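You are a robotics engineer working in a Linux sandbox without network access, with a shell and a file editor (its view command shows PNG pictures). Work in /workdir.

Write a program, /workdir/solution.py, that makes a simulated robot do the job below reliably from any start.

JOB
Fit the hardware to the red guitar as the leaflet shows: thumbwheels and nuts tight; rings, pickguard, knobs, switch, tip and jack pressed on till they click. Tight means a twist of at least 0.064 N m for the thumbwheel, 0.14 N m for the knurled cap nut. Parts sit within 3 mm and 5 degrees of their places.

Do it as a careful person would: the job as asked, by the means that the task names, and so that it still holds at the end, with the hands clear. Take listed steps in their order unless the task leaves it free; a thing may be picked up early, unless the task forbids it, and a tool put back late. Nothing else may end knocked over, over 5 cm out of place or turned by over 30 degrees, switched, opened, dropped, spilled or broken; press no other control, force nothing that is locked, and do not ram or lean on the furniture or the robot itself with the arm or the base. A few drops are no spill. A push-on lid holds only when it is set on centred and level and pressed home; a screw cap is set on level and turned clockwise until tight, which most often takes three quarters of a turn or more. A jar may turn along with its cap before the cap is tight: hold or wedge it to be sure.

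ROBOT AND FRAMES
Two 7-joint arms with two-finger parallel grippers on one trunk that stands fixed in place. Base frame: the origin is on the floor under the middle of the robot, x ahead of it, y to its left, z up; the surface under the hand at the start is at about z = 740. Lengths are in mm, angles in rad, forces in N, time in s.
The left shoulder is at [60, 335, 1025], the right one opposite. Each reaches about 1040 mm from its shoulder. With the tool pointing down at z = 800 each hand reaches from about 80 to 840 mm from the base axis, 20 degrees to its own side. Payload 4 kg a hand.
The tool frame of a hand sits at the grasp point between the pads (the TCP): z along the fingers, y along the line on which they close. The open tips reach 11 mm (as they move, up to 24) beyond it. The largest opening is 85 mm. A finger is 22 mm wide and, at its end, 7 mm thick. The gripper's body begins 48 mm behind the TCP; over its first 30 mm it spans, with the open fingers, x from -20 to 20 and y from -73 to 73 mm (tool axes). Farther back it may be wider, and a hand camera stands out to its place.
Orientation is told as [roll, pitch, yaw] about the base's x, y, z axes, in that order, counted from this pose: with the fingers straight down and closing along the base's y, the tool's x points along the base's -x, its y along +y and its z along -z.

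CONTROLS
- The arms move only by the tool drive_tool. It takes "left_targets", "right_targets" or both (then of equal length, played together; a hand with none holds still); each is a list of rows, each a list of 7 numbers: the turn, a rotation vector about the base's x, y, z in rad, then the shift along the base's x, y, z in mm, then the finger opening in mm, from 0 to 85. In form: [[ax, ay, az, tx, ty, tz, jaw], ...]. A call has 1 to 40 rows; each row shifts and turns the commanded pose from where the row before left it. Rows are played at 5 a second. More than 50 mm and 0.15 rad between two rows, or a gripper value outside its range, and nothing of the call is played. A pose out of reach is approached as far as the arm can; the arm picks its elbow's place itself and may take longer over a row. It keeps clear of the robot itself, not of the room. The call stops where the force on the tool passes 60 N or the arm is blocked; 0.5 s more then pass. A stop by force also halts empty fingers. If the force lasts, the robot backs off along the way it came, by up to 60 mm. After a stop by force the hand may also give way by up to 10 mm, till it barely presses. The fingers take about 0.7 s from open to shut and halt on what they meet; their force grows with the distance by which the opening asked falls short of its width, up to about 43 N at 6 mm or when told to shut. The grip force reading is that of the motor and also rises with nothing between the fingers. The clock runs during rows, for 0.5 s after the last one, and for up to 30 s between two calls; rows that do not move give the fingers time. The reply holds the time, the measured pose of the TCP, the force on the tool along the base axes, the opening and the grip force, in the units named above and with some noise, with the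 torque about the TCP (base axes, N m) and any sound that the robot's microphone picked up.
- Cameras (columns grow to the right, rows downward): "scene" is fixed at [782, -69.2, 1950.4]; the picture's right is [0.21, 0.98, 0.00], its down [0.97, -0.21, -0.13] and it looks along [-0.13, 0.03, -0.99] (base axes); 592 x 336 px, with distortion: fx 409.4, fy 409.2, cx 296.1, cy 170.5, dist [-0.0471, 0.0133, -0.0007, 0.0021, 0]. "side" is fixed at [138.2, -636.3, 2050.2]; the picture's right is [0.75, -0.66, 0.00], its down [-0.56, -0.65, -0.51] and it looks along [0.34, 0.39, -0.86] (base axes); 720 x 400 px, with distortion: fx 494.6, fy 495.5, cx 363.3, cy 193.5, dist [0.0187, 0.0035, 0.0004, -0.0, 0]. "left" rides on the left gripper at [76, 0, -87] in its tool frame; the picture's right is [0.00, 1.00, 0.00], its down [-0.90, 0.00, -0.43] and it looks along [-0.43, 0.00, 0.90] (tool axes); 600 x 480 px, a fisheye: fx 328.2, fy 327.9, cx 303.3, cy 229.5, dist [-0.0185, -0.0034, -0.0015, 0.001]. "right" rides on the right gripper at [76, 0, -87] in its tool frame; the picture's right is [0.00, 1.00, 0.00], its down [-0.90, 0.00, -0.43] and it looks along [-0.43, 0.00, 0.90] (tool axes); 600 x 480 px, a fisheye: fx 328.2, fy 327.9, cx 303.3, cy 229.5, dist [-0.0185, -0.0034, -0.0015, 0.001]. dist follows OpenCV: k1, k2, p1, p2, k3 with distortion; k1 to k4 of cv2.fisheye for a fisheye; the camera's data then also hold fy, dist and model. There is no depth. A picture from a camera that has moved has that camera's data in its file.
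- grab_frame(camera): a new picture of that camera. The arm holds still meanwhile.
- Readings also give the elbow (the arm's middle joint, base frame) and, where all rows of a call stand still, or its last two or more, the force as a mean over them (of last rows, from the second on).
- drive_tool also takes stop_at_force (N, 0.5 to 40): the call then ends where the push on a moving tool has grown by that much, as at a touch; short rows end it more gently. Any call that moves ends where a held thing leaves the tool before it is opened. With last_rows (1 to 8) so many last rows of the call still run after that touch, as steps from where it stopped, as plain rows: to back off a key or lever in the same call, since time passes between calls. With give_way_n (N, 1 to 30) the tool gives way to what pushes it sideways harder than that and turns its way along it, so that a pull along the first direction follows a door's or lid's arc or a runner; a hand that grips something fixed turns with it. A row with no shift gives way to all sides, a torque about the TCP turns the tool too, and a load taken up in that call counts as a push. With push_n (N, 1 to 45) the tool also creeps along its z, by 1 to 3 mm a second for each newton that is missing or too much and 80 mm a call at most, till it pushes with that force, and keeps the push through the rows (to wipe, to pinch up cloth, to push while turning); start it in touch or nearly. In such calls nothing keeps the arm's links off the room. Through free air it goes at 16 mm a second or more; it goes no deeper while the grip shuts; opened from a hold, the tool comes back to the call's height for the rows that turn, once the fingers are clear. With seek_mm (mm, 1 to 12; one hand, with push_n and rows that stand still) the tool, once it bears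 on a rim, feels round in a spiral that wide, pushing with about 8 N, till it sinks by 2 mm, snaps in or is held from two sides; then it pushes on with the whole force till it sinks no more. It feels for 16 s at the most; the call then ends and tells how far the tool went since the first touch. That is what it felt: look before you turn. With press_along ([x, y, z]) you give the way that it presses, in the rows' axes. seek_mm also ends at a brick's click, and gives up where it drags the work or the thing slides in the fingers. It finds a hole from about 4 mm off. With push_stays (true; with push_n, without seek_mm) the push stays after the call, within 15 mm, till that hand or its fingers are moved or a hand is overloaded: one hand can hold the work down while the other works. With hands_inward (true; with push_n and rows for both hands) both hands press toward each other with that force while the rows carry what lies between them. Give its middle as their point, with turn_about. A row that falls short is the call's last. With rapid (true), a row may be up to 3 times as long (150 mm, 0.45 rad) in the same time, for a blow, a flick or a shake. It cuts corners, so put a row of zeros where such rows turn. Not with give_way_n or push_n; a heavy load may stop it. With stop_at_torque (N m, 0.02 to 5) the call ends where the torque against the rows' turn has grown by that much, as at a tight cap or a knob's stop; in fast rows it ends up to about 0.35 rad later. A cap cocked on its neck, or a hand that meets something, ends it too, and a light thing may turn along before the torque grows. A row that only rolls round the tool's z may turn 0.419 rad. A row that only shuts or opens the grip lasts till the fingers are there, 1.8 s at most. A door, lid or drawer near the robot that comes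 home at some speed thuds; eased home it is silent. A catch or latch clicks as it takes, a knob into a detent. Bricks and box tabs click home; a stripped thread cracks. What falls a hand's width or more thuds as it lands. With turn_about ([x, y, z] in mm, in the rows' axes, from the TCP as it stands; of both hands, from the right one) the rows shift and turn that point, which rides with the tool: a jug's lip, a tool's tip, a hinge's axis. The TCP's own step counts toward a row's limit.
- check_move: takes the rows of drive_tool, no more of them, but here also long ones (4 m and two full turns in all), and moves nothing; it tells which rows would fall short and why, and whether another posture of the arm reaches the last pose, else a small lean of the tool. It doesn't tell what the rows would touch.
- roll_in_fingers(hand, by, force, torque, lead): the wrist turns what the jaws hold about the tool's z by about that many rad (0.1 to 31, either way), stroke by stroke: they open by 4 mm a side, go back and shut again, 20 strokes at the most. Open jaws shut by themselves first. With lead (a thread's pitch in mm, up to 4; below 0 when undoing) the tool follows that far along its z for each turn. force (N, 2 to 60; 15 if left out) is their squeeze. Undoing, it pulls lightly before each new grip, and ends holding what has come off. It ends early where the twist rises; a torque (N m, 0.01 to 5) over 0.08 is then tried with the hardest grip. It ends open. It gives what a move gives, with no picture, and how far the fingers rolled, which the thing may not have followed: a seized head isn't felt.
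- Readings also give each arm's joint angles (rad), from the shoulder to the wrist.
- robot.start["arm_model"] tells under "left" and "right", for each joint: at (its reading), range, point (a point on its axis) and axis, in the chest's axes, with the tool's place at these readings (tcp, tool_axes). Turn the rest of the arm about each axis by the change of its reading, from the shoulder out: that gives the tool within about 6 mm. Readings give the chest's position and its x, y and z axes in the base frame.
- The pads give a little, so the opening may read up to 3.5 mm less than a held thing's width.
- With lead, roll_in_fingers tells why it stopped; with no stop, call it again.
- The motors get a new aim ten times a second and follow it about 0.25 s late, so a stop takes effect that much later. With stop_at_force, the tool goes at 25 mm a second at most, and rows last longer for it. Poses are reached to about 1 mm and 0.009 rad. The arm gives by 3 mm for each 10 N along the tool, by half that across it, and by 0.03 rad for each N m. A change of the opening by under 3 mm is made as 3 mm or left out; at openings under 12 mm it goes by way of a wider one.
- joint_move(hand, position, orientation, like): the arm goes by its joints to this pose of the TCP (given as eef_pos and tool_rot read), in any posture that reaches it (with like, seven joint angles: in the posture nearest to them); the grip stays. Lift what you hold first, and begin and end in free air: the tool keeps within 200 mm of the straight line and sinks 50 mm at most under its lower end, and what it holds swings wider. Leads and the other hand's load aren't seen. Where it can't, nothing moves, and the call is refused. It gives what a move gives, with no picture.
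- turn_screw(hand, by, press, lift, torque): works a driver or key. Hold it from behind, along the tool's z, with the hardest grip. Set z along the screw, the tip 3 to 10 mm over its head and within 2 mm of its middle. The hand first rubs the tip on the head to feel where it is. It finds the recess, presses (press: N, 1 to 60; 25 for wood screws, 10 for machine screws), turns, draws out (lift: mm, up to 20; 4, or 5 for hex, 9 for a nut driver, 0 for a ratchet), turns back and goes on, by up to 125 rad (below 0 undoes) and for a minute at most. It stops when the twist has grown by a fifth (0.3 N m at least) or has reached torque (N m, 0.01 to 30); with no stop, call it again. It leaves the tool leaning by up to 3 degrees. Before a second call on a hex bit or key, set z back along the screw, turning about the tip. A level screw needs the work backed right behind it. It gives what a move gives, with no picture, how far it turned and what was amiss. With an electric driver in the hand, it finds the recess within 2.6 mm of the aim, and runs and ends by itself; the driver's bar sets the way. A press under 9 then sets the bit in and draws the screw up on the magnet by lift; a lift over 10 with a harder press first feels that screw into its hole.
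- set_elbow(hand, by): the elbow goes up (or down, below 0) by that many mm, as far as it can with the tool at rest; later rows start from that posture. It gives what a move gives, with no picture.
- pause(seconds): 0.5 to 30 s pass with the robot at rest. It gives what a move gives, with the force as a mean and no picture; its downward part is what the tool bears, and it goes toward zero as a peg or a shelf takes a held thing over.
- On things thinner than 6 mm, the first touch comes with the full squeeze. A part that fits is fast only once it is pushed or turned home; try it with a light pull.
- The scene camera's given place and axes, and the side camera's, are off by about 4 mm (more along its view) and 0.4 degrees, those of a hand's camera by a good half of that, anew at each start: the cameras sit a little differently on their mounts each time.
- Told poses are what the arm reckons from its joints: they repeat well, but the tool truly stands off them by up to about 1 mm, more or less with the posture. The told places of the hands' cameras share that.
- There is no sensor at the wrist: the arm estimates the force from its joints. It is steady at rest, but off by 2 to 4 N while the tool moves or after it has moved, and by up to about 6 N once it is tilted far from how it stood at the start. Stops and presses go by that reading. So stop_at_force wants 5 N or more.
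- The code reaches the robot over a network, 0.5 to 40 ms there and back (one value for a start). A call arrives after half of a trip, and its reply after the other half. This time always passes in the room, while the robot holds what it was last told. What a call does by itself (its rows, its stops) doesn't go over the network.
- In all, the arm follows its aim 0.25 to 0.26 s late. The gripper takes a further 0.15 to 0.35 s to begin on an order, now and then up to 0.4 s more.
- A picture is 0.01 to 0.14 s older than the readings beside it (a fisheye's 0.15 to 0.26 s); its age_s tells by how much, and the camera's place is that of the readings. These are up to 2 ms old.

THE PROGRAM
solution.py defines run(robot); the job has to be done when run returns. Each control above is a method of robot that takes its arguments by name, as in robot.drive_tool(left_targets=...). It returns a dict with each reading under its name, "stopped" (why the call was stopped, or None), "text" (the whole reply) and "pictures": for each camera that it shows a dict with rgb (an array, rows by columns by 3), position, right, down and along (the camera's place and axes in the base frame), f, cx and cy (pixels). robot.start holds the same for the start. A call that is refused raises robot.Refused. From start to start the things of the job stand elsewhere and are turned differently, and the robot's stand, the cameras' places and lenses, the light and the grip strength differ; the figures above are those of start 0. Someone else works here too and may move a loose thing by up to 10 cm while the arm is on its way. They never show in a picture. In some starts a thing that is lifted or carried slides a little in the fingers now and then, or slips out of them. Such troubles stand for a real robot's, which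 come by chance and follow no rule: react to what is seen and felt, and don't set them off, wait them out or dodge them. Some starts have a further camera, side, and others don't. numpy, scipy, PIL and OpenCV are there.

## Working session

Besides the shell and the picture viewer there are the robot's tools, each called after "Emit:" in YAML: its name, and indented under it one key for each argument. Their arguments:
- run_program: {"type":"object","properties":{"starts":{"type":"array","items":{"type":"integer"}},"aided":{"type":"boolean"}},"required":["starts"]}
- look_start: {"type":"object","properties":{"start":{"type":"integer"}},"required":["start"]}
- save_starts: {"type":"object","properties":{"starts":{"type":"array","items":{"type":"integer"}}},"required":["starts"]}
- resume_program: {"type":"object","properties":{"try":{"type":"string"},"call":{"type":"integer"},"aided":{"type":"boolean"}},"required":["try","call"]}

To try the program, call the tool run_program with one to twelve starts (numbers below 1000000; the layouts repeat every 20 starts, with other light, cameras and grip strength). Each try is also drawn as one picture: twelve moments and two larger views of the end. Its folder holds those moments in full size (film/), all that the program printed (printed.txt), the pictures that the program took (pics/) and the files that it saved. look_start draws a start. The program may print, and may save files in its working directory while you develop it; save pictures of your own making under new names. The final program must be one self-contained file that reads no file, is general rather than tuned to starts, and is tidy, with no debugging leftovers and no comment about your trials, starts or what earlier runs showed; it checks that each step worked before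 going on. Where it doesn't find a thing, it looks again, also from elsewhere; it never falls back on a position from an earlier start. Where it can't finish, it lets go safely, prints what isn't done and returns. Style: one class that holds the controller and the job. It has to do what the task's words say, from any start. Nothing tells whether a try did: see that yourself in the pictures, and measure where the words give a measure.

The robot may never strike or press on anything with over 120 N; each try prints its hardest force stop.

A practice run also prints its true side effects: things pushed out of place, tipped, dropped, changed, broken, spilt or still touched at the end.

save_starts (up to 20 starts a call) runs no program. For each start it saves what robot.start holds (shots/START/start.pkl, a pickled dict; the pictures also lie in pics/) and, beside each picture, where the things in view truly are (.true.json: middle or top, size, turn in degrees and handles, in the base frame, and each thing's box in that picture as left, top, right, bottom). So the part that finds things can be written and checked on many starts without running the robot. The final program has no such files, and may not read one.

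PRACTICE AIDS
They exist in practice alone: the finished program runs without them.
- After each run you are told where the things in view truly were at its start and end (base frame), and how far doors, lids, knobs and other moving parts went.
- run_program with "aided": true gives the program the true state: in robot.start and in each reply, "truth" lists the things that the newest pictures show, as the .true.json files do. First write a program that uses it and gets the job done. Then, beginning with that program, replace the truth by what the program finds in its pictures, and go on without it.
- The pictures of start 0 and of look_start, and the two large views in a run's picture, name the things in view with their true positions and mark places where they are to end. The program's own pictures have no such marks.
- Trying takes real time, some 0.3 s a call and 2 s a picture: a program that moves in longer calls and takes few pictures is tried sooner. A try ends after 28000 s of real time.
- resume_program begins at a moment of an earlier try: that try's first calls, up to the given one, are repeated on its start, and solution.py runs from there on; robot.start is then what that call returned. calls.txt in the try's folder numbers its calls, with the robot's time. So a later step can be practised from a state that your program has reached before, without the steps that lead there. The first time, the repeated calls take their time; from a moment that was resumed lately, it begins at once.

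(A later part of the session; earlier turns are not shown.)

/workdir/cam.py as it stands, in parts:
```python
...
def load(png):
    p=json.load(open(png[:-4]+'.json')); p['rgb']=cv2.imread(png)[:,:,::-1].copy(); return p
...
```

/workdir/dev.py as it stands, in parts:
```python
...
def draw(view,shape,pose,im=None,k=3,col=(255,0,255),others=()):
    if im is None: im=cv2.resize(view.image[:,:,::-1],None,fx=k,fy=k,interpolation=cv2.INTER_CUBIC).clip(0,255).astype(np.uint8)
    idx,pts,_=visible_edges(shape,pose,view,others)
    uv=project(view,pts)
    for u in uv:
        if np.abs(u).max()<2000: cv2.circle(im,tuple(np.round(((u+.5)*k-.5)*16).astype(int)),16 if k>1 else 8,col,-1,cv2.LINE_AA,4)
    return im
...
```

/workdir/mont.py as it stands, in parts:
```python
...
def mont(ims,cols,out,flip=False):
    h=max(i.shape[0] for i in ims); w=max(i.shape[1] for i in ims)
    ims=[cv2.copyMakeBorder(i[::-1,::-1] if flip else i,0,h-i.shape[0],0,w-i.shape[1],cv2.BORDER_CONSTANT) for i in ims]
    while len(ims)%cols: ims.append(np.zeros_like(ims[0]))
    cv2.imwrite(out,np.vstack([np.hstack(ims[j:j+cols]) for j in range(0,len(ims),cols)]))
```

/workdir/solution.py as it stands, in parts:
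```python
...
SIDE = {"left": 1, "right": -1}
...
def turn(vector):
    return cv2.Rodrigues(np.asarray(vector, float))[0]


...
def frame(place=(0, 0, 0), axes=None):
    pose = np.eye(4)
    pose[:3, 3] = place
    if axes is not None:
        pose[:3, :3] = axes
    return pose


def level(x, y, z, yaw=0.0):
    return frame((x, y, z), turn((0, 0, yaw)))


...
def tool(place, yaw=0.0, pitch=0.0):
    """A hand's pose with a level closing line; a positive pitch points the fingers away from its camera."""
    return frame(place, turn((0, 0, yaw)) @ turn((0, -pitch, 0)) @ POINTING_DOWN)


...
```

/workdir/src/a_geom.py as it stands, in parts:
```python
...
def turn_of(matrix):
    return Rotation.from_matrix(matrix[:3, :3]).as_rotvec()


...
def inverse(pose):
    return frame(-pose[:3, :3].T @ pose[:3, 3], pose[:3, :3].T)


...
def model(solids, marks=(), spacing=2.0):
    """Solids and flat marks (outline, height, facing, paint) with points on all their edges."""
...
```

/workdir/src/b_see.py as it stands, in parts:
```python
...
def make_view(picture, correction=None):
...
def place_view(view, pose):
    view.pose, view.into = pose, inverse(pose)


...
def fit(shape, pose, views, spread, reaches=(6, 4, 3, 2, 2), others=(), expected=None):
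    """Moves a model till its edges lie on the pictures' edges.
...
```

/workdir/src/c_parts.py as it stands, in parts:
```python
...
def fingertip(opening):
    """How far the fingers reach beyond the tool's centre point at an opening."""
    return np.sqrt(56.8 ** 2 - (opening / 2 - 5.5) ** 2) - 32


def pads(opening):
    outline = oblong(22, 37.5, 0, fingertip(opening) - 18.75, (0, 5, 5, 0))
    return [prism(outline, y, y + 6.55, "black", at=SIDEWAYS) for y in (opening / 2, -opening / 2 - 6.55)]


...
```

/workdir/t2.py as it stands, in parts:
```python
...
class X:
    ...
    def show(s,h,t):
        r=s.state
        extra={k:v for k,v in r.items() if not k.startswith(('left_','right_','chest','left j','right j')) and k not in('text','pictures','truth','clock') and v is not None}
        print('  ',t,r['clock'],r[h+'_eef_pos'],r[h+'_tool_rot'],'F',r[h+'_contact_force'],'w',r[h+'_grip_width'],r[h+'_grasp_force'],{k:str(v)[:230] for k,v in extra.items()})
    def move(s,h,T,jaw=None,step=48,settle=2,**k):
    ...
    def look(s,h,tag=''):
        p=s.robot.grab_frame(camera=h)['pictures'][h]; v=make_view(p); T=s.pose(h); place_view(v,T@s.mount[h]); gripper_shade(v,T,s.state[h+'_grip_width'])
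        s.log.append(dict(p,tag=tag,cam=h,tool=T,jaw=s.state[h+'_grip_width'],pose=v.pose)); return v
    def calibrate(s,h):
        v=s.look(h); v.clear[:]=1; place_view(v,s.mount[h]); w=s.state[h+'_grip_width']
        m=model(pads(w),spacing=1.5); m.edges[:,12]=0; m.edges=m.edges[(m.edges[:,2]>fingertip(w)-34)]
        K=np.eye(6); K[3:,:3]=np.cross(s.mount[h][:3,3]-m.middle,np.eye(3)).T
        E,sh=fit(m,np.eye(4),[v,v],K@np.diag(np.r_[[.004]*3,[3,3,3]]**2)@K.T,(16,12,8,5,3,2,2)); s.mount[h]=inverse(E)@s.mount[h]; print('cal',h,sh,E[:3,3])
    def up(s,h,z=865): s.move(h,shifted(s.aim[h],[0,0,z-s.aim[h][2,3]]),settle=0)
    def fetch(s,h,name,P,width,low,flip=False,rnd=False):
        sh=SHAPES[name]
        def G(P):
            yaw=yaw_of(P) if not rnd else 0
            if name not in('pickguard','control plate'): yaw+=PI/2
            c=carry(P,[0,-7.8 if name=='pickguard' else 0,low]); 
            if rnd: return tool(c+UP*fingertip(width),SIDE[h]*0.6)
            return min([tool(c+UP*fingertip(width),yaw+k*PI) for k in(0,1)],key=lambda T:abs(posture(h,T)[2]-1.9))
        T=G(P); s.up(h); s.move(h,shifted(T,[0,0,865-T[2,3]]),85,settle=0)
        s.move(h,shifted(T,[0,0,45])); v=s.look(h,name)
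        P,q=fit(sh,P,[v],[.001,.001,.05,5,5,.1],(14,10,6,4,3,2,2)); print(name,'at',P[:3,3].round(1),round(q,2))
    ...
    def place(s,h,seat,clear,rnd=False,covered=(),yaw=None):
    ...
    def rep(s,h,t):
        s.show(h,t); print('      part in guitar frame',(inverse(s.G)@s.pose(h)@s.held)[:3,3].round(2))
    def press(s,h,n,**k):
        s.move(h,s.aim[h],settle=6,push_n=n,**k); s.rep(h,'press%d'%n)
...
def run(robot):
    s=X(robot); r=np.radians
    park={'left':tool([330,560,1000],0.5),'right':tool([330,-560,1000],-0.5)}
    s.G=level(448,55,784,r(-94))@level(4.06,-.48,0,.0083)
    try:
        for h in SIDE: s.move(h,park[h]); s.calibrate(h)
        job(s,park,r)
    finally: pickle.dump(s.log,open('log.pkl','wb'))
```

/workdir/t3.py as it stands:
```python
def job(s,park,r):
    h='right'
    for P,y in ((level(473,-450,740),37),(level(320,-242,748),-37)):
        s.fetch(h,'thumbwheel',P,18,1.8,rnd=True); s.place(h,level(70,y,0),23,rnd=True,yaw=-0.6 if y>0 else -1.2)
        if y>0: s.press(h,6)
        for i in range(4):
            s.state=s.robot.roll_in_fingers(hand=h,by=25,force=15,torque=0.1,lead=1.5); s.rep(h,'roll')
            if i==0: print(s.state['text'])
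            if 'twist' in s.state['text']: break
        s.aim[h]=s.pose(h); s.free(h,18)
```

View /workdir/start0/pics/000_scene.png

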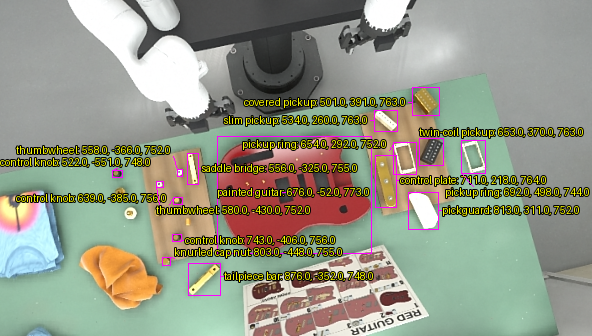

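```bash
cd /workdir && ls runs runs/007_start13 runs/007_start13/pics | head -60; cat runs/007_start13/printed.txt | cut -c1-600; cat mont.py; ls v | head -100
```

```text
runs:
002_start5
003_start0
004_start0
005_start0
006_start13
007_start13

runs/007_start13:
calls.txt
film
film.png
log.pkl
pics
printed.txt
solution.py

runs/007_start13/pics:
000_left.json
000_left.png
000_right.json
000_right.png
000_scene.json
000_scene.png
000_side.json
000_side.png
002_left.json
002_left.png
006_right.json
006_right.png
011_right.json
011_right.png
021_right.json
021_right.png
023_right.json
023_right.png
038_right.json
038_right.png
044_right.json
044_right.png
051_right.json
051_right.png
053_right.json
053_right.png
063_right.json
063_right.png
cal left 0.8704049996185061 [ 3.25720886 -1.79636766 -4.09346442]
cal right 0.6024940172018936 [ 1.09250083 -1.05460144  3.90813452]
thumbwheel at [ 475.2 -451.5  740. ] 0.67
   grip 23.7 [474.2, -449.5, 768.3] [0.0, -0.002, -0.601] F [-0.7, 0.7, 0.6] w 16.8 38.7 {}
   held shift [-0.55  0.89 -0.15] [ 0.001  0.002 -0.   ] 0.79 guitar [0.85 0.11 4.19] 0.79
   held shift [ 0.01  0.09 -0.06] [-0.     0.003 -0.   ] 0.8 guitar [-0.14 -0.02  0.22] 0.85
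   down 40.8 [478.5, -18.7, 835.3] [-0.002, 0.0, -0.606] F [-0.7, -0.7, 0.4] w 16.8 38.8 {'stopped': "stopped in row 7 (right hand): the force on the tool changed by as much as was asked; the commanded pose now lies on the row's line, as far along as the tool got", 'stopped in row 7 (right hand)': "the force on the tool changed by as much as was asked; the commanded pose now lies on the row's line, as far along as the tool got"}
      part in guitar frame [69.18 36.75 18.79]
   press6 42.8 [478.7, -18.5, 835.2] [0.0, -0.002, -0.607] F [-1.5, -1.6, 5.5] w 16.8 39.1 {}
      part in guitar frame [68.95 37.01 18.7 ]
   roll 67.9 [483.0, -19.9, 819.6] [-0.003, 0.004, -2.876] F [-0.4, 1.9, -2.2] w 4.5 36.6 {'stopped': 'the grip shut on nothing', 'fingers rolled': '5.411', 'strokes': '2'}
      part in guitar frame [69.25 37.1   3.08]
clock: 67.9
left_eef_pos: [330.0, 560.1, 999.6]
left_tool_rot: [0.002, -0.005, 0.501]
left_contact_force: [0.7, -1.3, -0.3]
left_mean force: [0.62, -1.29, -0.39]
left_wrist_torque: [0.16, 0.11, -0.01]
left_grip_width: 85.1
left_grasp_force: 0.1
left_joint angles: [0.323, 0.339, 1.353, 1.869, -0.354, 1.213, -2.498]
left_elbow: [201.1, 293.9, 1420.0]
right_eef_pos: [483.0, -19.9, 819.6]
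right_tool_rot: [-0.003, 0.004, -2.876]
right_contact_force: [-0.4, 1.9, -2.2]
right_mean force: [0.31, 1.95, -1.22]
right_wrist_torque: [-0.25, -0.31, 0.01]
right_grip_width: 4.5
right_grasp_force: 36.6
right_joint angles: [0.555, 0.75, -0.12, 1.534, 0.106, 0.859, -0.449]
right_elbow: [305.9, -183.1, 1333.0]
chest position: [0.2, 0.0, 1024.7]
chest axes: [[1.0, 0.0, 0.0], [0.0, 1.0, 0.0], [0.0, 0.0, 1.0]]
fingers rolled: 5.411
strokes: 2
stopped: the grip shut on nothing
   roll 129.5 [480.4, -21.1, 819.7] [0.002, -0.004, 0.258] F [-0.3, -0.5, -0.6] w 12.9 0.0 {'fingers rolled': '12.584', 'strokes': '7'}
      part in guitar frame [69.3  39.25  3.21]
   roll 199.1 [480.4, -21.4, 819.9] [0.002, -0.014, 0.249] F [0.0, -1.2, -0.7] w 12.9 0.1 {'fingers rolled': '12.566', 'strokes': '5'}
      part in guitar frame [69.53 39.54  3.43]
   roll 268.4 [479.9, -21.6, 820.6] [-0.003, -0.014, 0.248] F [0.7, 0.6, -1.2] w 12.9 0.1 {'fingers rolled': '12.566', 'strokes': '5'}
      part in guitar frame [69.9  39.1   4.13]
   open 270.3 [479.9, -21.6, 820.6] [-0.003, -0.014, 0.248] F [0.7, 0.6, -1.3] w 30.0 0.1 {}
thumbwheel at [ 322.  -243.2  748. ] 0.71
   grip 287.3 [321.5, -242.7, 774.4] [0.003, 0.002, -0.602] F [-1.0, 0.1, -2.5] w 0.0 31.1 {}
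   held shift [ 0. -0.  0.] [ 0.  0. -0.] 0.0 guitar [-0.16 -0.51  0.1 ] 0.86
   held shift [-0.  0.  0.] [ 0.  0. -0.] 0.0 guitar [0.16 0.17 0.03] 0.84
   down 295.9 [406.8, -15.6, 830.8] [0.002, 0.0, -1.203] F [-0.9, 0.5, 0.6] w 0.0 30.8 {'stopped': "stopped in row 7 (right hand): the force on the tool changed by as much as was asked; the commanded pose now lies on the row's line, as far along as the tool got", 'stopped in row 7 (right hand)': "the force on the tool changed by as much as was asked; the commanded pose now lies on the row's line, as far along as the tool got"}
      part in guitar frame [ 69.5  -36.81  15.77]
   roll 298.0 [407.0, -15.4, 830.8] [0.002, 0.0, -1.203] F [-0.4, 1.0, -1.0] w 0.0 30.8 {'stopped': 'the jaws are shut, and hold nothing', 'fingers rolled': '0.0', 'strokes': '0'}
      part in guitar frame [ 69.28 -36.62  15.77]
clock: 298.0
left_eef_pos: [330.0, 560.1, 999.6]
left_tool_rot: [0.002, -0.005, 0.501]
left_contact_force: [0.5, -1.1, -1.1]
left_mean force: [0.48, -1.28, -1.2]
left_wrist_torque: [0.04, 0.09, -0.11]
left_grip_width: 85.1
left_grasp_force: 0.0
left_joint angles: [0.323, 0.339, 1.354, 1.869, -0.354, 1.215, -2.498]
left_elbow: [201.0, 294.0, 1420.0]
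right_eef_pos: [407.0, -15.4, 830.8]
right_tool_rot: [0.002, 0.0, -1.203]
right_contact_force: [-0.4, 1.0, -1.0]
right_mean force: [-0.49, 0.95, -1.05]
right_wrist_torque: [-0.01, -0.16, 0.14]
right_grip_width: 0.0
right_grasp_force: 30.8
right_joint angles: [0.541, 0.656, -0.295, 1.728, 0.251, 0.794, 0.983]
right_elbow: [282.1, -203.1, 1359.2]
chest position: [0.2, 0.0, 1024.7]
chest axes: [[1.0, 0.0, 0.0], [0.0, 1.0, 0.0], [0.0, 0.0, 1.0]]
fingers rolled: 0.0
strokes: 0
stopped: the jaws are shut, and hold nothing
   roll 300.0 [407.0, -15.4, 830.8] [0.002, 0.0, -1.203] F [-0.5, 0.9, -1.0] w 0.0 31.9 {'stopped': 'the jaws are shut, and hold nothing', 'fingers rolled': '0.0', 'strokes': '0'}
      part in guitar frame [ 69.28 -36.62  15.77]
   roll 302.0 [407.0, -15.4, 830.8] [0.002, 0.0, -1.203] F [-0.5, 1.0, -1.1] w 0.0 31.2 {'stopped': 'the jaws are shut, and hold nothing', 'fingers rolled': '0.0', 'strokes': '0'}
      part in guitar frame [ 69.28 -36.62  15.77]
   roll 304.0 [407.0, -15.4, 830.8] [0.002, 0.0, -1.203] F [-0.6, 1.0, -1.2] w 0.0 31.2 {'stopped': 'the jaws are shut, and hold nothing', 'fingers rolled': '0.0', 'strokes': '0'}
      part in guitar frame [ 69.28 -36.62  15.77]
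   open 306.1 [407.0, -15.5, 830.7] [0.002, 0.0, -1.203] F [-1.0, 0.7, -1.9] w 30.0 0.1 {}
import cv2,glob,numpy as np,sys
def mont(ims,cols,out,flip=False):
    h=max(i.shape[0] for i in ims); w=max(i.shape[1] for i in ims)
    ims=[cv2.copyMakeBorder(i[::-1,::-1] if flip else i,0,h-i.shape[0],0,w-i.shape[1],cv2.BORDER_CONSTANT) for i in ims]
    while len(ims)%cols: ims.append(np.zeros_like(ims[0]))
    cv2.imwrite(out,np.vstack([np.hstack(ims[j:j+cols]) for j in range(0,len(ims),cols)]))
a.png
b.png
c.png
scenes0.png
scenes10.png
```

```bash
cd /workdir && cat > cal6.py <<'EOF'
from dev import *
log=pickle.load(open('runs/007_start13/log.pkl','rb'))
print([ (l['tag'],l['cam'],l['jaw']) for l in log])
ims=[l['rgb'][:,:,::-1] for l in log[:6]]
mont(ims,3,'v/a.png')
EOF
python cal6.py
```

```text
[('', 'left', 85.1), ('', 'right', 85.1), ('thumbwheel', 'right', 85.1), ('hover thumbwheel', 'right', 16.8), ('hover thumbwheel', 'right', 16.8), ('after thumbwheel', 'right', 30.0), ('thumbwheel', 'right', 85.1), ('hover thumbwheel', 'right', 0.0), ('hover thumbwheel', 'right', 0.0), ('after thumbwheel', 'right', 30.0)]
```

View /workdir/v/a.png

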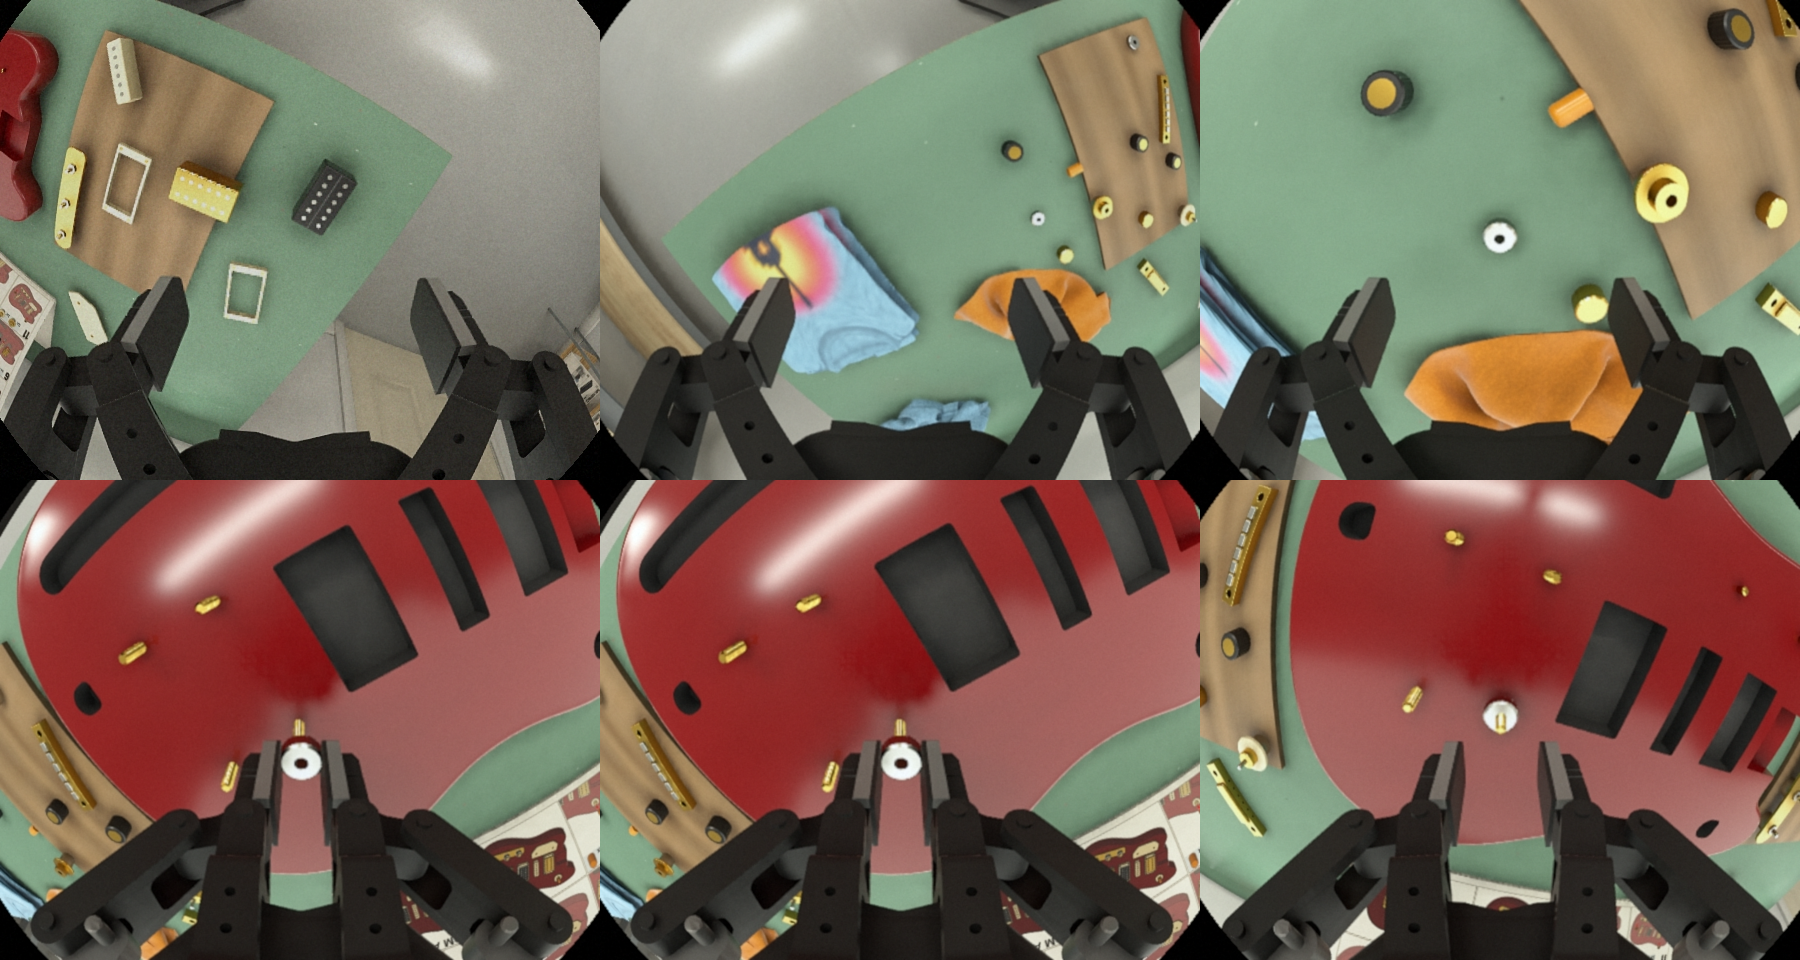

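```bash
cd /workdir && cat cal1.py | head -60; cat > cal6.py <<'EOF'
from dev import *
log=pickle.load(open('runs/007_start13/log.pkl','rb'))
def padmodel(w):
    m=model(pads(w),spacing=1.5); m.edges[:,12]=0; m.edges=m.edges[(m.edges[:,2]>fingertip(w)-34)]; return m
ims=[]
for i in (1,2,6):
    l=log[i]; v=make_view(l); mount=inverse(l['tool'])@v.told; place_view(v,mount); m=padmodel(l['jaw'])
    print('mount',mount[:3,3].round(2))
    K=np.eye(6); K[3:,:3]=np.cross(mount[:3,3]-m.middle,np.eye(3)).T
    for reaches in ((16,12,8,5,3,2,2),(8,5,3,2,2),(5,3,2,2)):
        E,sh=fit(m,np.eye(4),[v,v],K@np.diag(np.r_[[.004]*3,[3,3,3]]**2)@K.T,reaches); print(i,reaches,E[:3,3].round(2),turn_of(E).round(4),round(sh,2))
        ims.append(draw(v,m,E,k=2)[520:820,280:960])
mont(ims,3,'v/a.png')
EOF
python cal6.py
```

```text
from dev import *
from scipy.optimize import least_squares
L=pickle.load(open('runs/006_start13/log.pkl','rb'))
names=dict(c1x=-90,c1w=39.2,c1l=71.2,c2x=-35,c2w=19.2,c2l=71.2,c3x=20,c3w=39.2,c3l=71.2,plx=88,ply=-111,plw=125,pll=25.2,swx=-130,swy=92,sww=21.5,jx=170,jy=-40,jw=19.6,
 p1x=68,p1y=37,p1h=23,p1d=5,p2x=113,p2y=41,p2h=22,p2d=6,g1x=-110,g2x=-37,gy=-77,gh=6,gd=4,r1=1.9,r2=6.2,r3=5.2)
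def build(q):
    q=SimpleNamespace(**q)
    marks=[(oblong(q.c1w,q.c1l,q.c1x,0,q.r1),0,1,None),(oblong(q.c2w,q.c2l,q.c2x,0,q.r1),0,1,None),(oblong(q.c3w,q.c3l,q.c3x,0,q.r1),0,1,None),
      (oblong(q.plw,q.pll,q.plx,q.ply,[q.pll/2-.1]*2+[q.r2]*2),0,1,None),(oblong(q.sww,q.sww,q.swx,q.swy,[q.sww/2-.1]*2+[q.r3]*2),0,1,None),(oblong(q.jw,q.jw,q.jx,q.jy,[q.jw/2-.1]*2+[q.r3]*2),0,1,None)]
    S=[prism(circle(q.p1d,q.p1x,s*q.p1y),0,q.p1h,'gold') for s in (1,-1)]+[prism(circle(q.p2d,q.p2x,s*q.p2y),0,q.p2h,'gold') for s in (1,-1)]+[prism(circle(q.gd,x,q.gy),0,q.gh,'gold') for x in (q.g1x,q.g2x)]
    return model(S,marks,2.5)
V=[];H=[]
for p in L:
    if p['tag'] in('spin','guitar'):
        v=make_view(p); cornermask(v); v.clear[268:,:215]=0; v.clear[268:,385:]=0; v.clear[405:]=0; v.p=p; V.append(v); H.append(int(p['cam']=='left'))
G=level(448,55,784,np.radians(-94))@level(4.06,-.48,0,.0083)
C0=pickle.load(open('corr13.pkl','rb'))
keys=[k for k in names if k!='c3x']
six=lambda a:frame(a[3:6],turn(a[:3]*1e-2))
x=np.r_[-0.32,0.17,0.06,0.74,-0.35,1.09,-0.05,-0.38,-0.23,2.27,1.44,5.47,np.zeros(6),np.zeros(6*len(V)),[names[k] for k in keys]]
def unpack(x):
    q=dict(names); q.update(zip(keys,x[18+6*len(V):]))
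    for i,v in enumerate(V): place_view(v,v.told@six(x[6*H[i]:6*H[i]+6])@six(x[18+6*i:24+6*i]))
    return q,G@six(x[12:18])
for it,reach in enumerate((6,6,6,5,4,3,2,2,2)):
    q,P=unpack(x); sh=build(q)
    F=[seek_edges(sh,P,v,reach) for v in V]
    def res(sh,P):
        return np.concatenate([np.sum((project(v,carry(P,sh.edges[f.index,:3]))-f.pixels)*f.across,1) for v,f in zip(V,F)])
    J=[]
    for j in range(len(x)):
        y=x.copy(); y[j]+=1e-4; q2,P2=unpack(y); s2=sh if j<18+6*len(V) else build(q2)
        J.append(res(s2,P2)/1e-4 if len(s2.edges)==len(sh.edges) else 0*J[0])
    J=np.array(J).T; e=np.concatenate([f.offset for f in F]); w=np.concatenate([f.weight for f in F])
    sig=np.r_[[1,1,1,5,5,5]*2,[.05,.05,3,5,5,.3],[.1,.1,.1,.3,.3,.3]*len(V),[0.3]*len(keys)]
    x0=np.r_[np.zeros(18+6*len(V)),x[18+6*len(V):]]
    d=np.zeros(len(x))
    for wd in (reach,reach/2,reach/3,reach/4):
        t=w/(1+((e-J@d)/wd)**2)**2
        d=np.linalg.solve(J.T@(J*t[:,None])+np.diag(sig**-2.),J.T@(t*e)-(x-x0)*sig**-2.)
    x+=d; print(it,len(e),np.median(np.abs(e-J@d)[w>0]))
q,P=unpack(x)
np.set_printoptions(precision=2,suppress=True,linewidth=160)
print(x[:18].reshape(3,6));  print({k:round(float(v),2) for k,v in q.items()})
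pickle.dump({'right':six(x[:6]),'left':six(x[6:12])},open('corr13.pkl','wb'))
sh=build(q); ims=[]
for vi in (5,7,9,10,18,20):
  for k in (0,1,2,3,4,5):
    m=model([sh.solids[k]],spacing=2.5)
    if len(seek_edges(m,P,V[vi],2).index)>5: ims.append(crop(V[vi],m,P,200,1.3 if k<4 else 2.5))
mont(ims[:24],8,'v/a.png')
mount [ 76.3   -0.74 -87.65]
1 (16, 12, 8, 5, 3, 2, 2) [ 1.05 -1.28  0.64] [-0.0004  0.0004  0.0016] 0.62
1 (8, 5, 3, 2, 2) [ 1.   -1.39 -1.08] [ 0.0022 -0.0004 -0.0008] 0.91
1 (5, 3, 2, 2) [ 1.   -1.39 -1.08] [ 0.0022 -0.0005 -0.0008] 0.91
mount [ 76.05  -0.83 -87.7 ]
2 (16, 12, 8, 5, 3, 2, 2) [ 0.83 -1.49 -0.91] [ 0.002  -0.0005  0.0001] 0.87
2 (8, 5, 3, 2, 2) [ 0.84 -1.48 -0.91] [ 0.002  -0.0005  0.0002] 0.87
2 (5, 3, 2, 2) [ 0.83 -1.49 -0.91] [ 0.002  -0.0005  0.0002] 0.87
mount [ 76.13  -0.54 -87.6 ]
6 (16, 12, 8, 5, 3, 2, 2) [ 3.09 -2.75  2.03] [-0.0005  0.0005  0.0011] 0.33
6 (8, 5, 3, 2, 2) [ 0.96 -1.22 -1.17] [ 0.001   0.0004 -0.0004] 0.81
6 (5, 3, 2, 2) [ 0.96 -1.22 -1.17] [ 0.0009  0.0004 -0.0002] 0.81
```

View /workdir/v/a.png

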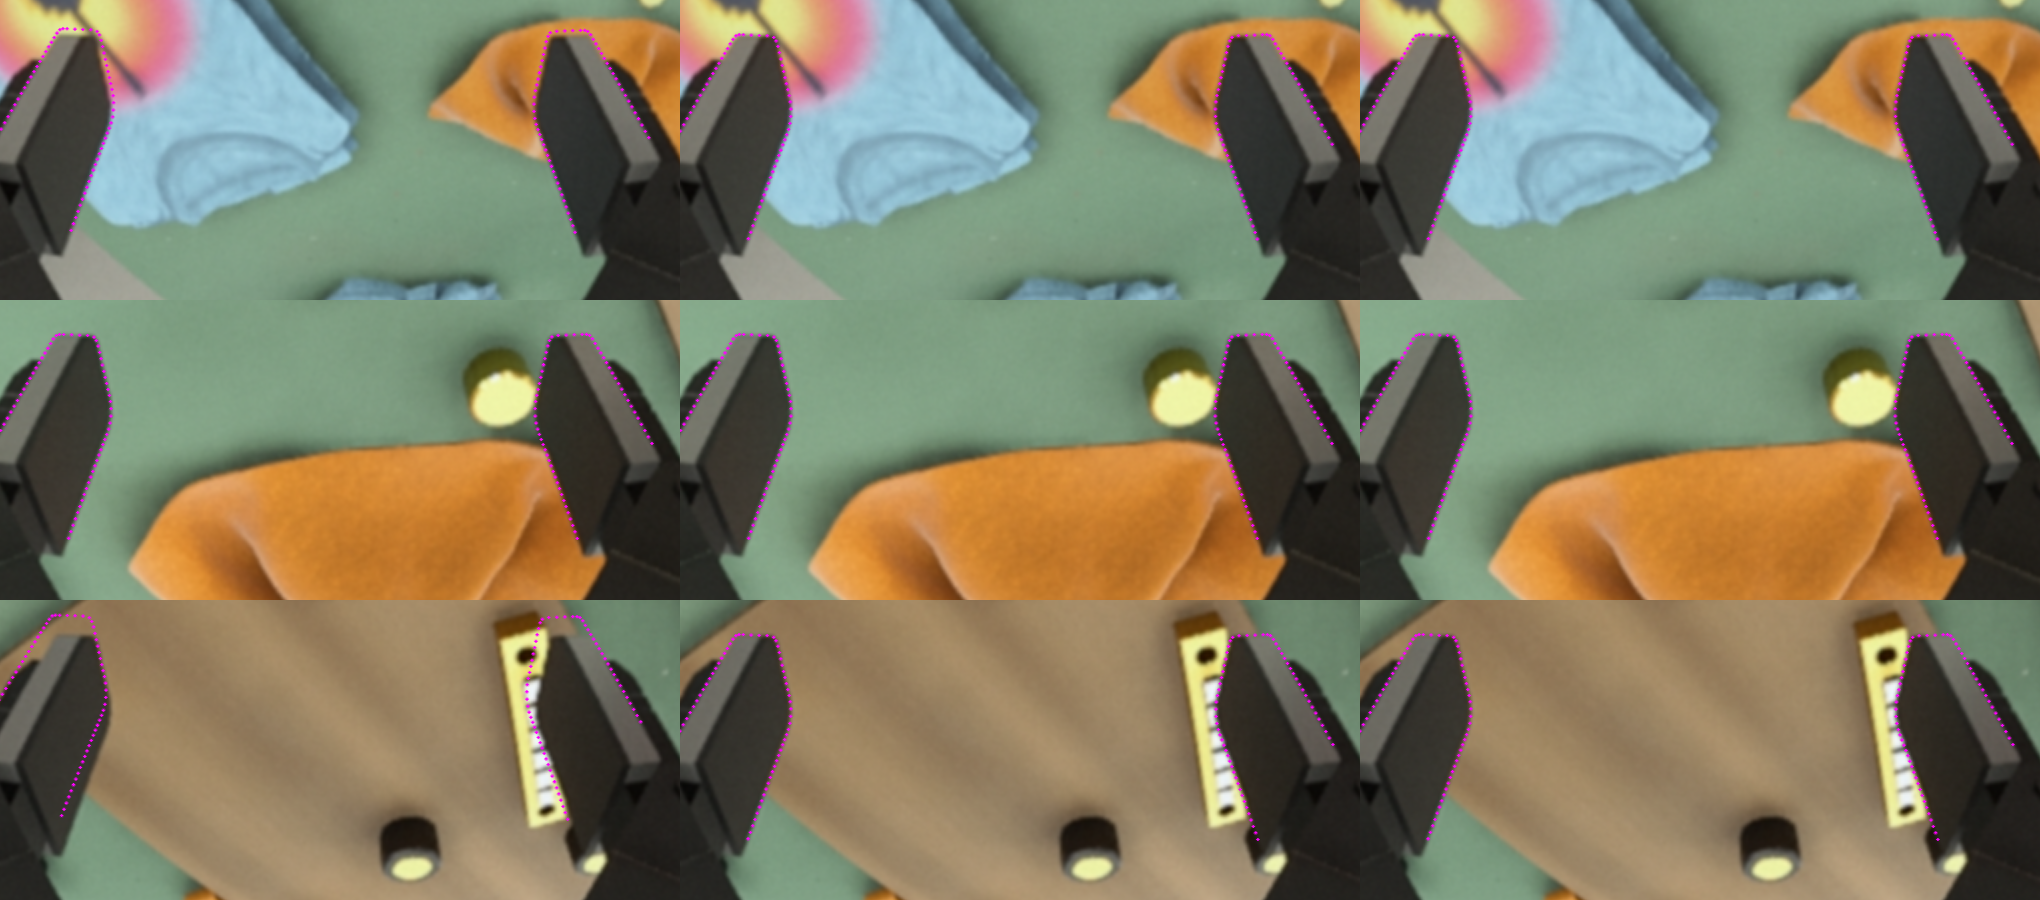

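```bash
cd /workdir && python - <<'EOF'
import re
s=open('t2.py').read()
old=s[s.index("    def calibrate(s,h):"):s.index("    def up(s,h")]
new='''    def calibrate(s,h):
        vs=[]
        for x,y in ((380,420),(480,330),(560,430)):
            s.move(h,tool([x,y*SIDE[h],930],0.3*SIDE[h])); vs.append(s.look(h,'cal'))
        v=vs[0]; v.image=np.median([u.image for u in vs],0).astype(np.float32)
        v.clear[:]=1; place_view(v,s.mount[h]); w=s.state[h+'_grip_width']
        m=model(pads(w),spacing=1.5); m.edges[:,12]=0; m.edges=m.edges[(m.edges[:,2]>fingertip(w)-34)]
        K=np.eye(6); K[3:,:3]=np.cross(s.mount[h][:3,3]-m.middle,np.eye(3)).T
        C=K@np.diag(np.r_[[.004]*3,[3,3,3]]**2)@K.T
        E,sh=max((fit(m,frame((x,y,0)),[v,v],C,(8,5,3,2,2),expected=np.eye(4)) for x in (-4,0,4) for y in (-3,0,3)),key=lambda r:r[1]); s.mount[h]=inverse(E)@s.mount[h]; print('cal',h,sh,E[:3,3])
    def save(s,name): pickle.dump(dict(mount=s.mount,G=s.G,aim=s.aim,jaw=s.jaw,held=getattr(s,'held',None),name=getattr(s,'name',None)),open(name+'.pkl','wb'))
    def load(s,path): s.__dict__.update(pickle.load(open(path,'rb')))
    def truth(s,name):
        for t in s.state.get('truth') or []:
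            if name in str(t): print('      truth',str(t)[:260])
'''
s=s.replace(old,new)
s=s.replace("        for h in SIDE: s.move(h,park[h]); s.calibrate(h)\n","")
s=s.replace("'w',r[h+'_grip_width']","'T',r[h+'_wrist_torque'],'w',r[h+'_grip_width']")
s=s.replace("and k not in('text'","and not k.startswith('stopped in') and k not in('text'").replace("[:230]","[:330]")
open('t2.py','w').write(s)
open('t3.py','w').write('''def job(s,park,r):
    for h in SIDE: s.calibrate(h); s.move(h,park[h]) if h=='left' else None
    h='right'
    s.fetch(h,'thumbwheel',level(473,-450,740),18,1.5,rnd=True); s.place(h,level(70,37,0),23,rnd=True,yaw=0.0)
    s.save('w1')
    s.press(h,10,seek_mm=3); print(s.state['text'])
    s.press(h,5)
    for i in range(8):
        T=s.aim[h]; s.move(h,frame(T[:3,3],turn((0,0,-0.6))@T[:3,:3]),settle=2,push_n=5,stop_at_torque=0.1); s.rep(h,'turn')
        if s.state['stopped']: break
    s.look(h); s.state=s.robot.pause(seconds=0.5); s.truth('thumb')
    s.save('w2')
''')
EOF
cat src/[a-d]*.py t2.py t3.py > solution.py
```

```text
(no output)
```

Emit:
run_program:
  starts: [13]
  aided: true

```text
start 13: the program ran to its end; ended at 55 s after 33 calls; force stops 0; side effects: gt wheel0 is still touched; picture: runs/008_start13/film.png
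truly, at the start (base frame, mm): painted guitar middle [448.0, 55.0, 773.0], turned -94.0 degrees; covered pickup middle [410.0, 488.0, 763.0], turned -176.0 degrees; twin-coil pickup middle [360.0, 602.0, 755.0], turned -92.0 degrees; slim pickup middle [329.0, 348.0, 763.0], turned 127.0 degrees; control plate middle [511.0, 318.0, 764.0], turned 0.0 degrees; saddle bridge middle [415.0, -223.0, 755.0], turned -108.0 degrees; tailpiece bar middle [683.0, -281.0, 748.0], turned -62.0 degrees; pickup ring middle [527.0, 583.0, 744.0], turned 106.0 degrees; pickup ring middle [454.0, 392.0, 752.0], turned -90.0 degrees; control knob middle [439.0, -285.0, 756.0], turned -90.0 degrees; control knob middle [380.0, -449.0, 748.0], turned 31.0 degrees; control knob middle [489.0, -227.0, 756.0], turned -90.0 degrees; pickguard middle [724.0, 374.0, 746.0], turned -155.0 degrees; thumbwheel middle [473.0, -450.0, 744.0], turned 76.0 degrees; knurled cap nut middle [551.0, -296.0, 755.0], turned -90.0 degrees; thumbwheel middle [320.0, -242.0, 752.0], turned 129.0 degrees
truly, at the end (base frame, mm): painted guitar middle [446.0, 55.0, 773.0], turned -94.0 degrees; covered pickup middle [410.0, 488.0, 763.0], turned -176.0 degrees; twin-coil pickup middle [360.0, 602.0, 755.0], turned -92.0 degrees; slim pickup middle [329.0, 348.0, 763.0], turned 127.0 degrees; control plate middle [511.0, 318.0, 764.0], turned 0.0 degrees; saddle bridge middle [415.0, -223.0, 755.0], turned -108.0 degrees; tailpiece bar middle [683.0, -281.0, 748.0], turned -62.0 degrees; pickup ring middle [527.0, 583.0, 744.0], turned 106.0 degrees; pickup ring middle [454.0, 392.0, 752.0], turned -90.0 degrees; control knob middle [439.0, -285.0, 756.0], turned -90.0 degrees; control knob middle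 [380.0, -449.0, 748.0], turned 31.0 degrees; control knob middle [489.0, -227.0, 756.0], turned -90.0 degrees; pickguard middle [724.0, 374.0, 746.0], turned -155.0 degrees; thumbwheel middle [478.0, -21.0, 791.0], turned 102.0 degrees; knurled cap nut middle [551.0, -296.0, 755.0], turned -90.0 degrees; thumbwheel middle [320.0, -242.0, 752.0], turned 129.0 degrees
6] F [-0.3, -0.1, -1.4] T [0.15, -0.17, 0.26] w 16.8 38.4 {}
   held shift [-0.35 -0.37 -0.  ] [-0.001  0.005 -0.   ] 0.67 guitar [ 0.27  0.5  -0.42] 0.8
   held shift [-0.02 -0.08  0.08] [-0.     0.006 -0.   ] 0.7 guitar [0.28 0.15 0.26] 0.83
   down 32.2 [479.8, -20.0, 832.8] [-0.002, 0.002, -0.003] F [0.5, -0.8, -2.6] T [0.13, 0.02, 0.08] w 16.8 38.8 {'stopped': "stopped in row 4 (right hand): the force on the tool changed by as much as was asked; the commanded pose now lies on the row's line, as far along as the tool got"}
      part in guitar frame [69.63 37.34 21.88]
   press10 50.5 [477.4, -20.2, 812.5] [-0.007, -0.002, -0.017] F [-5.5, -10.8, 9.2] T [0.31, -0.05, 0.02] w 16.5 38.6 {'the right tool went since the first touch': '[-2.0, 0.3, -1.0]'}
      part in guitar frame [70.11 35.09  1.58]
clock: 50.5
left_eef_pos: [329.9, 559.7, 1000.3]
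left_tool_rot: [0.002, -0.003, 0.499]
left_contact_force: [2.2, -1.5, -2.1]
left_mean force: [2.03, -1.96, -2.07]
left_wrist_torque: [0.17, 0.36, 0.1]
left_grip_width: 85.1
left_grasp_force: 0.1
left_joint angles: [0.319, 0.335, 1.346, 1.866, -0.351, 1.215, -2.501]
left_elbow: [200.1, 295.1, 1420.1]
right_eef_pos: [477.4, -20.2, 812.5]
right_tool_rot: [-0.007, -0.002, -0.017]
right_contact_force: [-5.5, -10.8, 9.2]
right_mean force: [0.23, -1.5, 6.6]
right_wrist_torque: [0.31, -0.05, 0.02]
right_grip_width: 16.5
right_grasp_force: 38.6
right_joint angles: [0.429, 0.789, -0.356, 1.541, 0.337, 0.876, 2.218]
right_elbow: [332.0, -212.1, 1322.9]
right joints allow a turn about the tool's z of: [6.283, -1.396]
the right tool went since the first touch: [-2.0, 0.3, -1.0]
chest position: [-0.1, -0.2, 1024.7]
chest axes: [[1.0, 0.0, 0.0003], [0.0, 1.0, 0.0002], [-0.0003, -0.0002, 1.0]]
   press5 52.5 [477.5, -20.2, 812.4] [-0.007, 0.0, -0.007] F [-4.1, -9.5, 5.5] T [0.24, -0.07, 0.0] w 16.5 38.4 {}
      part in guitar frame [70.09 35.14  1.48]
   turn 53.5 [477.5, -20.1, 812.4] [-0.005, 0.0, -0.175] F [-0.4, -0.7, -0.5] T [0.16, -0.09, 0.02] w 16.5 39.3 {'stopped': 'stopped in row 3 (right hand): the torque grew by the amount asked; the commanded pose is now the measured one'}
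      part in guitar frame [70.12 35.09  1.48]
      truth {'name': 'thumbwheel', 'centre': [478.0, -21.0, 791.0], 'size': [18.0, 18.0, 8.0], 'yaw': 102.0, 'tilt': 0, 'foot_top_z': [787.0, 795.0]}
      truth {'name': 'thumbwheel', 'centre': [320.0, -242.0, 752.0], 'size': [18.0, 18.0, 8.0], 'yaw': 129.0, 'tilt': 0, 'foot_top_z': [748.0, 756.0]}
```

```bash
cd /workdir && head -8 runs/008_start13/printed.txt | cut -c1-300; tail -12 runs/008_start13/calls.txt | cut -c1-200; cat > t3.py <<'EOF'
def job(s,park,r):
    s.load('/workdir/runs/008_start13/w2.pkl'); h='right'
    for i in range(7):
        T=s.aim[h]; s.move(h,frame(T[:3,3],turn((0,0,-0.6))@T[:3,:3]),settle=3,push_n=4); s.rep(h,'turn')
        s.look(h); s.state=s.robot.pause(seconds=0.5); s.truth('thumb'); s.show(h,'rest')
        if s.state['stopped']: break
    s.save('w3')
EOF
cat src/[a-d]*.py t2.py t3.py > solution.py
```

```text
cal left 0.8885815131143655 [ 3.25212761 -1.80875289 -4.13472309]
cal right 0.9069081488625617 [ 1.07004698 -1.03621778 -0.86777877]
thumbwheel at [ 473.2 -449.6  740. ] 0.63
   grip 21.9 [472.5, -449.6, 767.0] [0.002, 0.002, -0.6] F [-0.3, -0.1, -1.4] T [0.15, -0.17, 0.26] w 16.8 38.4 {}
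   held shift [-0.35 -0.37 -0.  ] [-0.001  0.005 -0.   ] 0.67 guitar [ 0.27  0.5  -0.42] 0.8
   held shift [-0.02 -0.08  0.08] [-0.     0.006 -0.   ] 0.7 guitar [0.28 0.15 0.26] 0.83
   down 32.2 [479.8, -20.0, 832.8] [-0.002, 0.002, -0.003] F [0.5, -0.8, -2.6] T [0.13, 0.02, 0.08] w 16.8 38.8 {'stopped': "stopped in row 4 (right hand): the force on the tool changed by as much as was asked; the commanded pose now lies on the row's line, as far along as the tool got"}
      part in guitar frame [69.63 37.34 21.88]
22 26.1 s drive_tool
23 28.3 s drive_tool
24 28.4 s grab_frame
25 29.7 s drive_tool
26 29.7 s grab_frame
27 30.9 s drive_tool
28 32.2 s drive_tool
29 50.5 s drive_tool
30 52.5 s drive_tool
31 53.5 s drive_tool
32 53.5 s grab_frame
33 54.6 s pause
```

Emit:
resume_program:
  try: "008_start13"
  call: 33
  aided: true

```text
start 13: the program crashed; ended at 55 s after 0 calls; force stops 0; side effects: gt wheel0 is still touched; picture: runs/009_start13/film.png
truly, at the start (base frame, mm): painted guitar middle [448.0, 55.0, 773.0], turned -94.0 degrees; covered pickup middle [410.0, 488.0, 763.0], turned -176.0 degrees; twin-coil pickup middle [360.0, 602.0, 755.0], turned -92.0 degrees; slim pickup middle [329.0, 348.0, 763.0], turned 127.0 degrees; control plate middle [511.0, 318.0, 764.0], turned 0.0 degrees; saddle bridge middle [415.0, -223.0, 755.0], turned -108.0 degrees; tailpiece bar middle [683.0, -281.0, 748.0], turned -62.0 degrees; pickup ring middle [527.0, 583.0, 744.0], turned 106.0 degrees; pickup ring middle [454.0, 392.0, 752.0], turned -90.0 degrees; control knob middle [439.0, -285.0, 756.0], turned -90.0 degrees; control knob middle [380.0, -449.0, 748.0], turned 31.0 degrees; control knob middle [489.0, -227.0, 756.0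], turned -90.0 degrees; pickguard middle [724.0, 374.0, 746.0], turned -155.0 degrees; thumbwheel middle [473.0, -450.0, 744.0], turned 76.0 degrees; knurled cap nut middle [551.0, -296.0, 755.0], turned -90.0 degrees; thumbwheel middle [320.0, -242.0, 752.0], turned 129.0 degrees
truly, at the end (base frame, mm): painted guitar middle [446.0, 55.0, 773.0], turned -94.0 degrees; covered pickup middle [410.0, 488.0, 763.0], turned -176.0 degrees; twin-coil pickup middle [360.0, 602.0, 755.0], turned -92.0 degrees; slim pickup middle [329.0, 348.0, 763.0], turned 127.0 degrees; control plate middle [511.0, 318.0, 764.0], turned 0.0 degrees; saddle bridge middle [415.0, -223.0, 755.0], turned -108.0 degrees; tailpiece bar middle [683.0, -281.0, 748.0], turned -62.0 degrees; pickup ring middle [527.0, 583.0, 744.0], turned 106.0 degrees; pickup ring middle [454.0, 392.0, 752.0], turned -90.0 degrees; control knob middle [439.0, -285.0, 756.0], turned -90.0 degrees; control knob middle [380.0, -449.0, 748.0], turned 31.0 degrees; control knob middle [489.0, -227.0, 756.0], turned -90.0 degrees; pickguard middle [724.0, 374.0, 746.0], turned -155.0 degrees; thumbwheel middle [478.0, -21.0, 791.0], turned 102.0 degrees; knurled cap nut middle [551.0, -296.0, 755.0], turned -90.0 degrees; thumbwheel middle [320.0, -242.0, 752.0], turned 129.0 degrees
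Traceback (most recent call last):
  File "solution.py", line 581, in run
    s=X(robot); r=np.radians
  File "solution.py", line 508, in __init__
    s.mount={h:inverse(s.pose(h))@make_view(robot.start['pictures'][h]).told for h in SIDE}
                                            ~~~~~~~~~~~~~~~~~~~~~~~^^^
KeyError: 'left'
```

```bash
cd /workdir && sed -i "s/for h in SIDE}\n    def pose/XX/; s/make_view(robot.start\['pictures'\]\[h\]).told for h in SIDE}/make_view(robot.start['pictures'][h]).told for h in SIDE if h in robot.start.get('pictures',{})}/" t2.py && cat src/[a-d]*.py t2.py t3.py > solution.py
```

```text
(no output)
```

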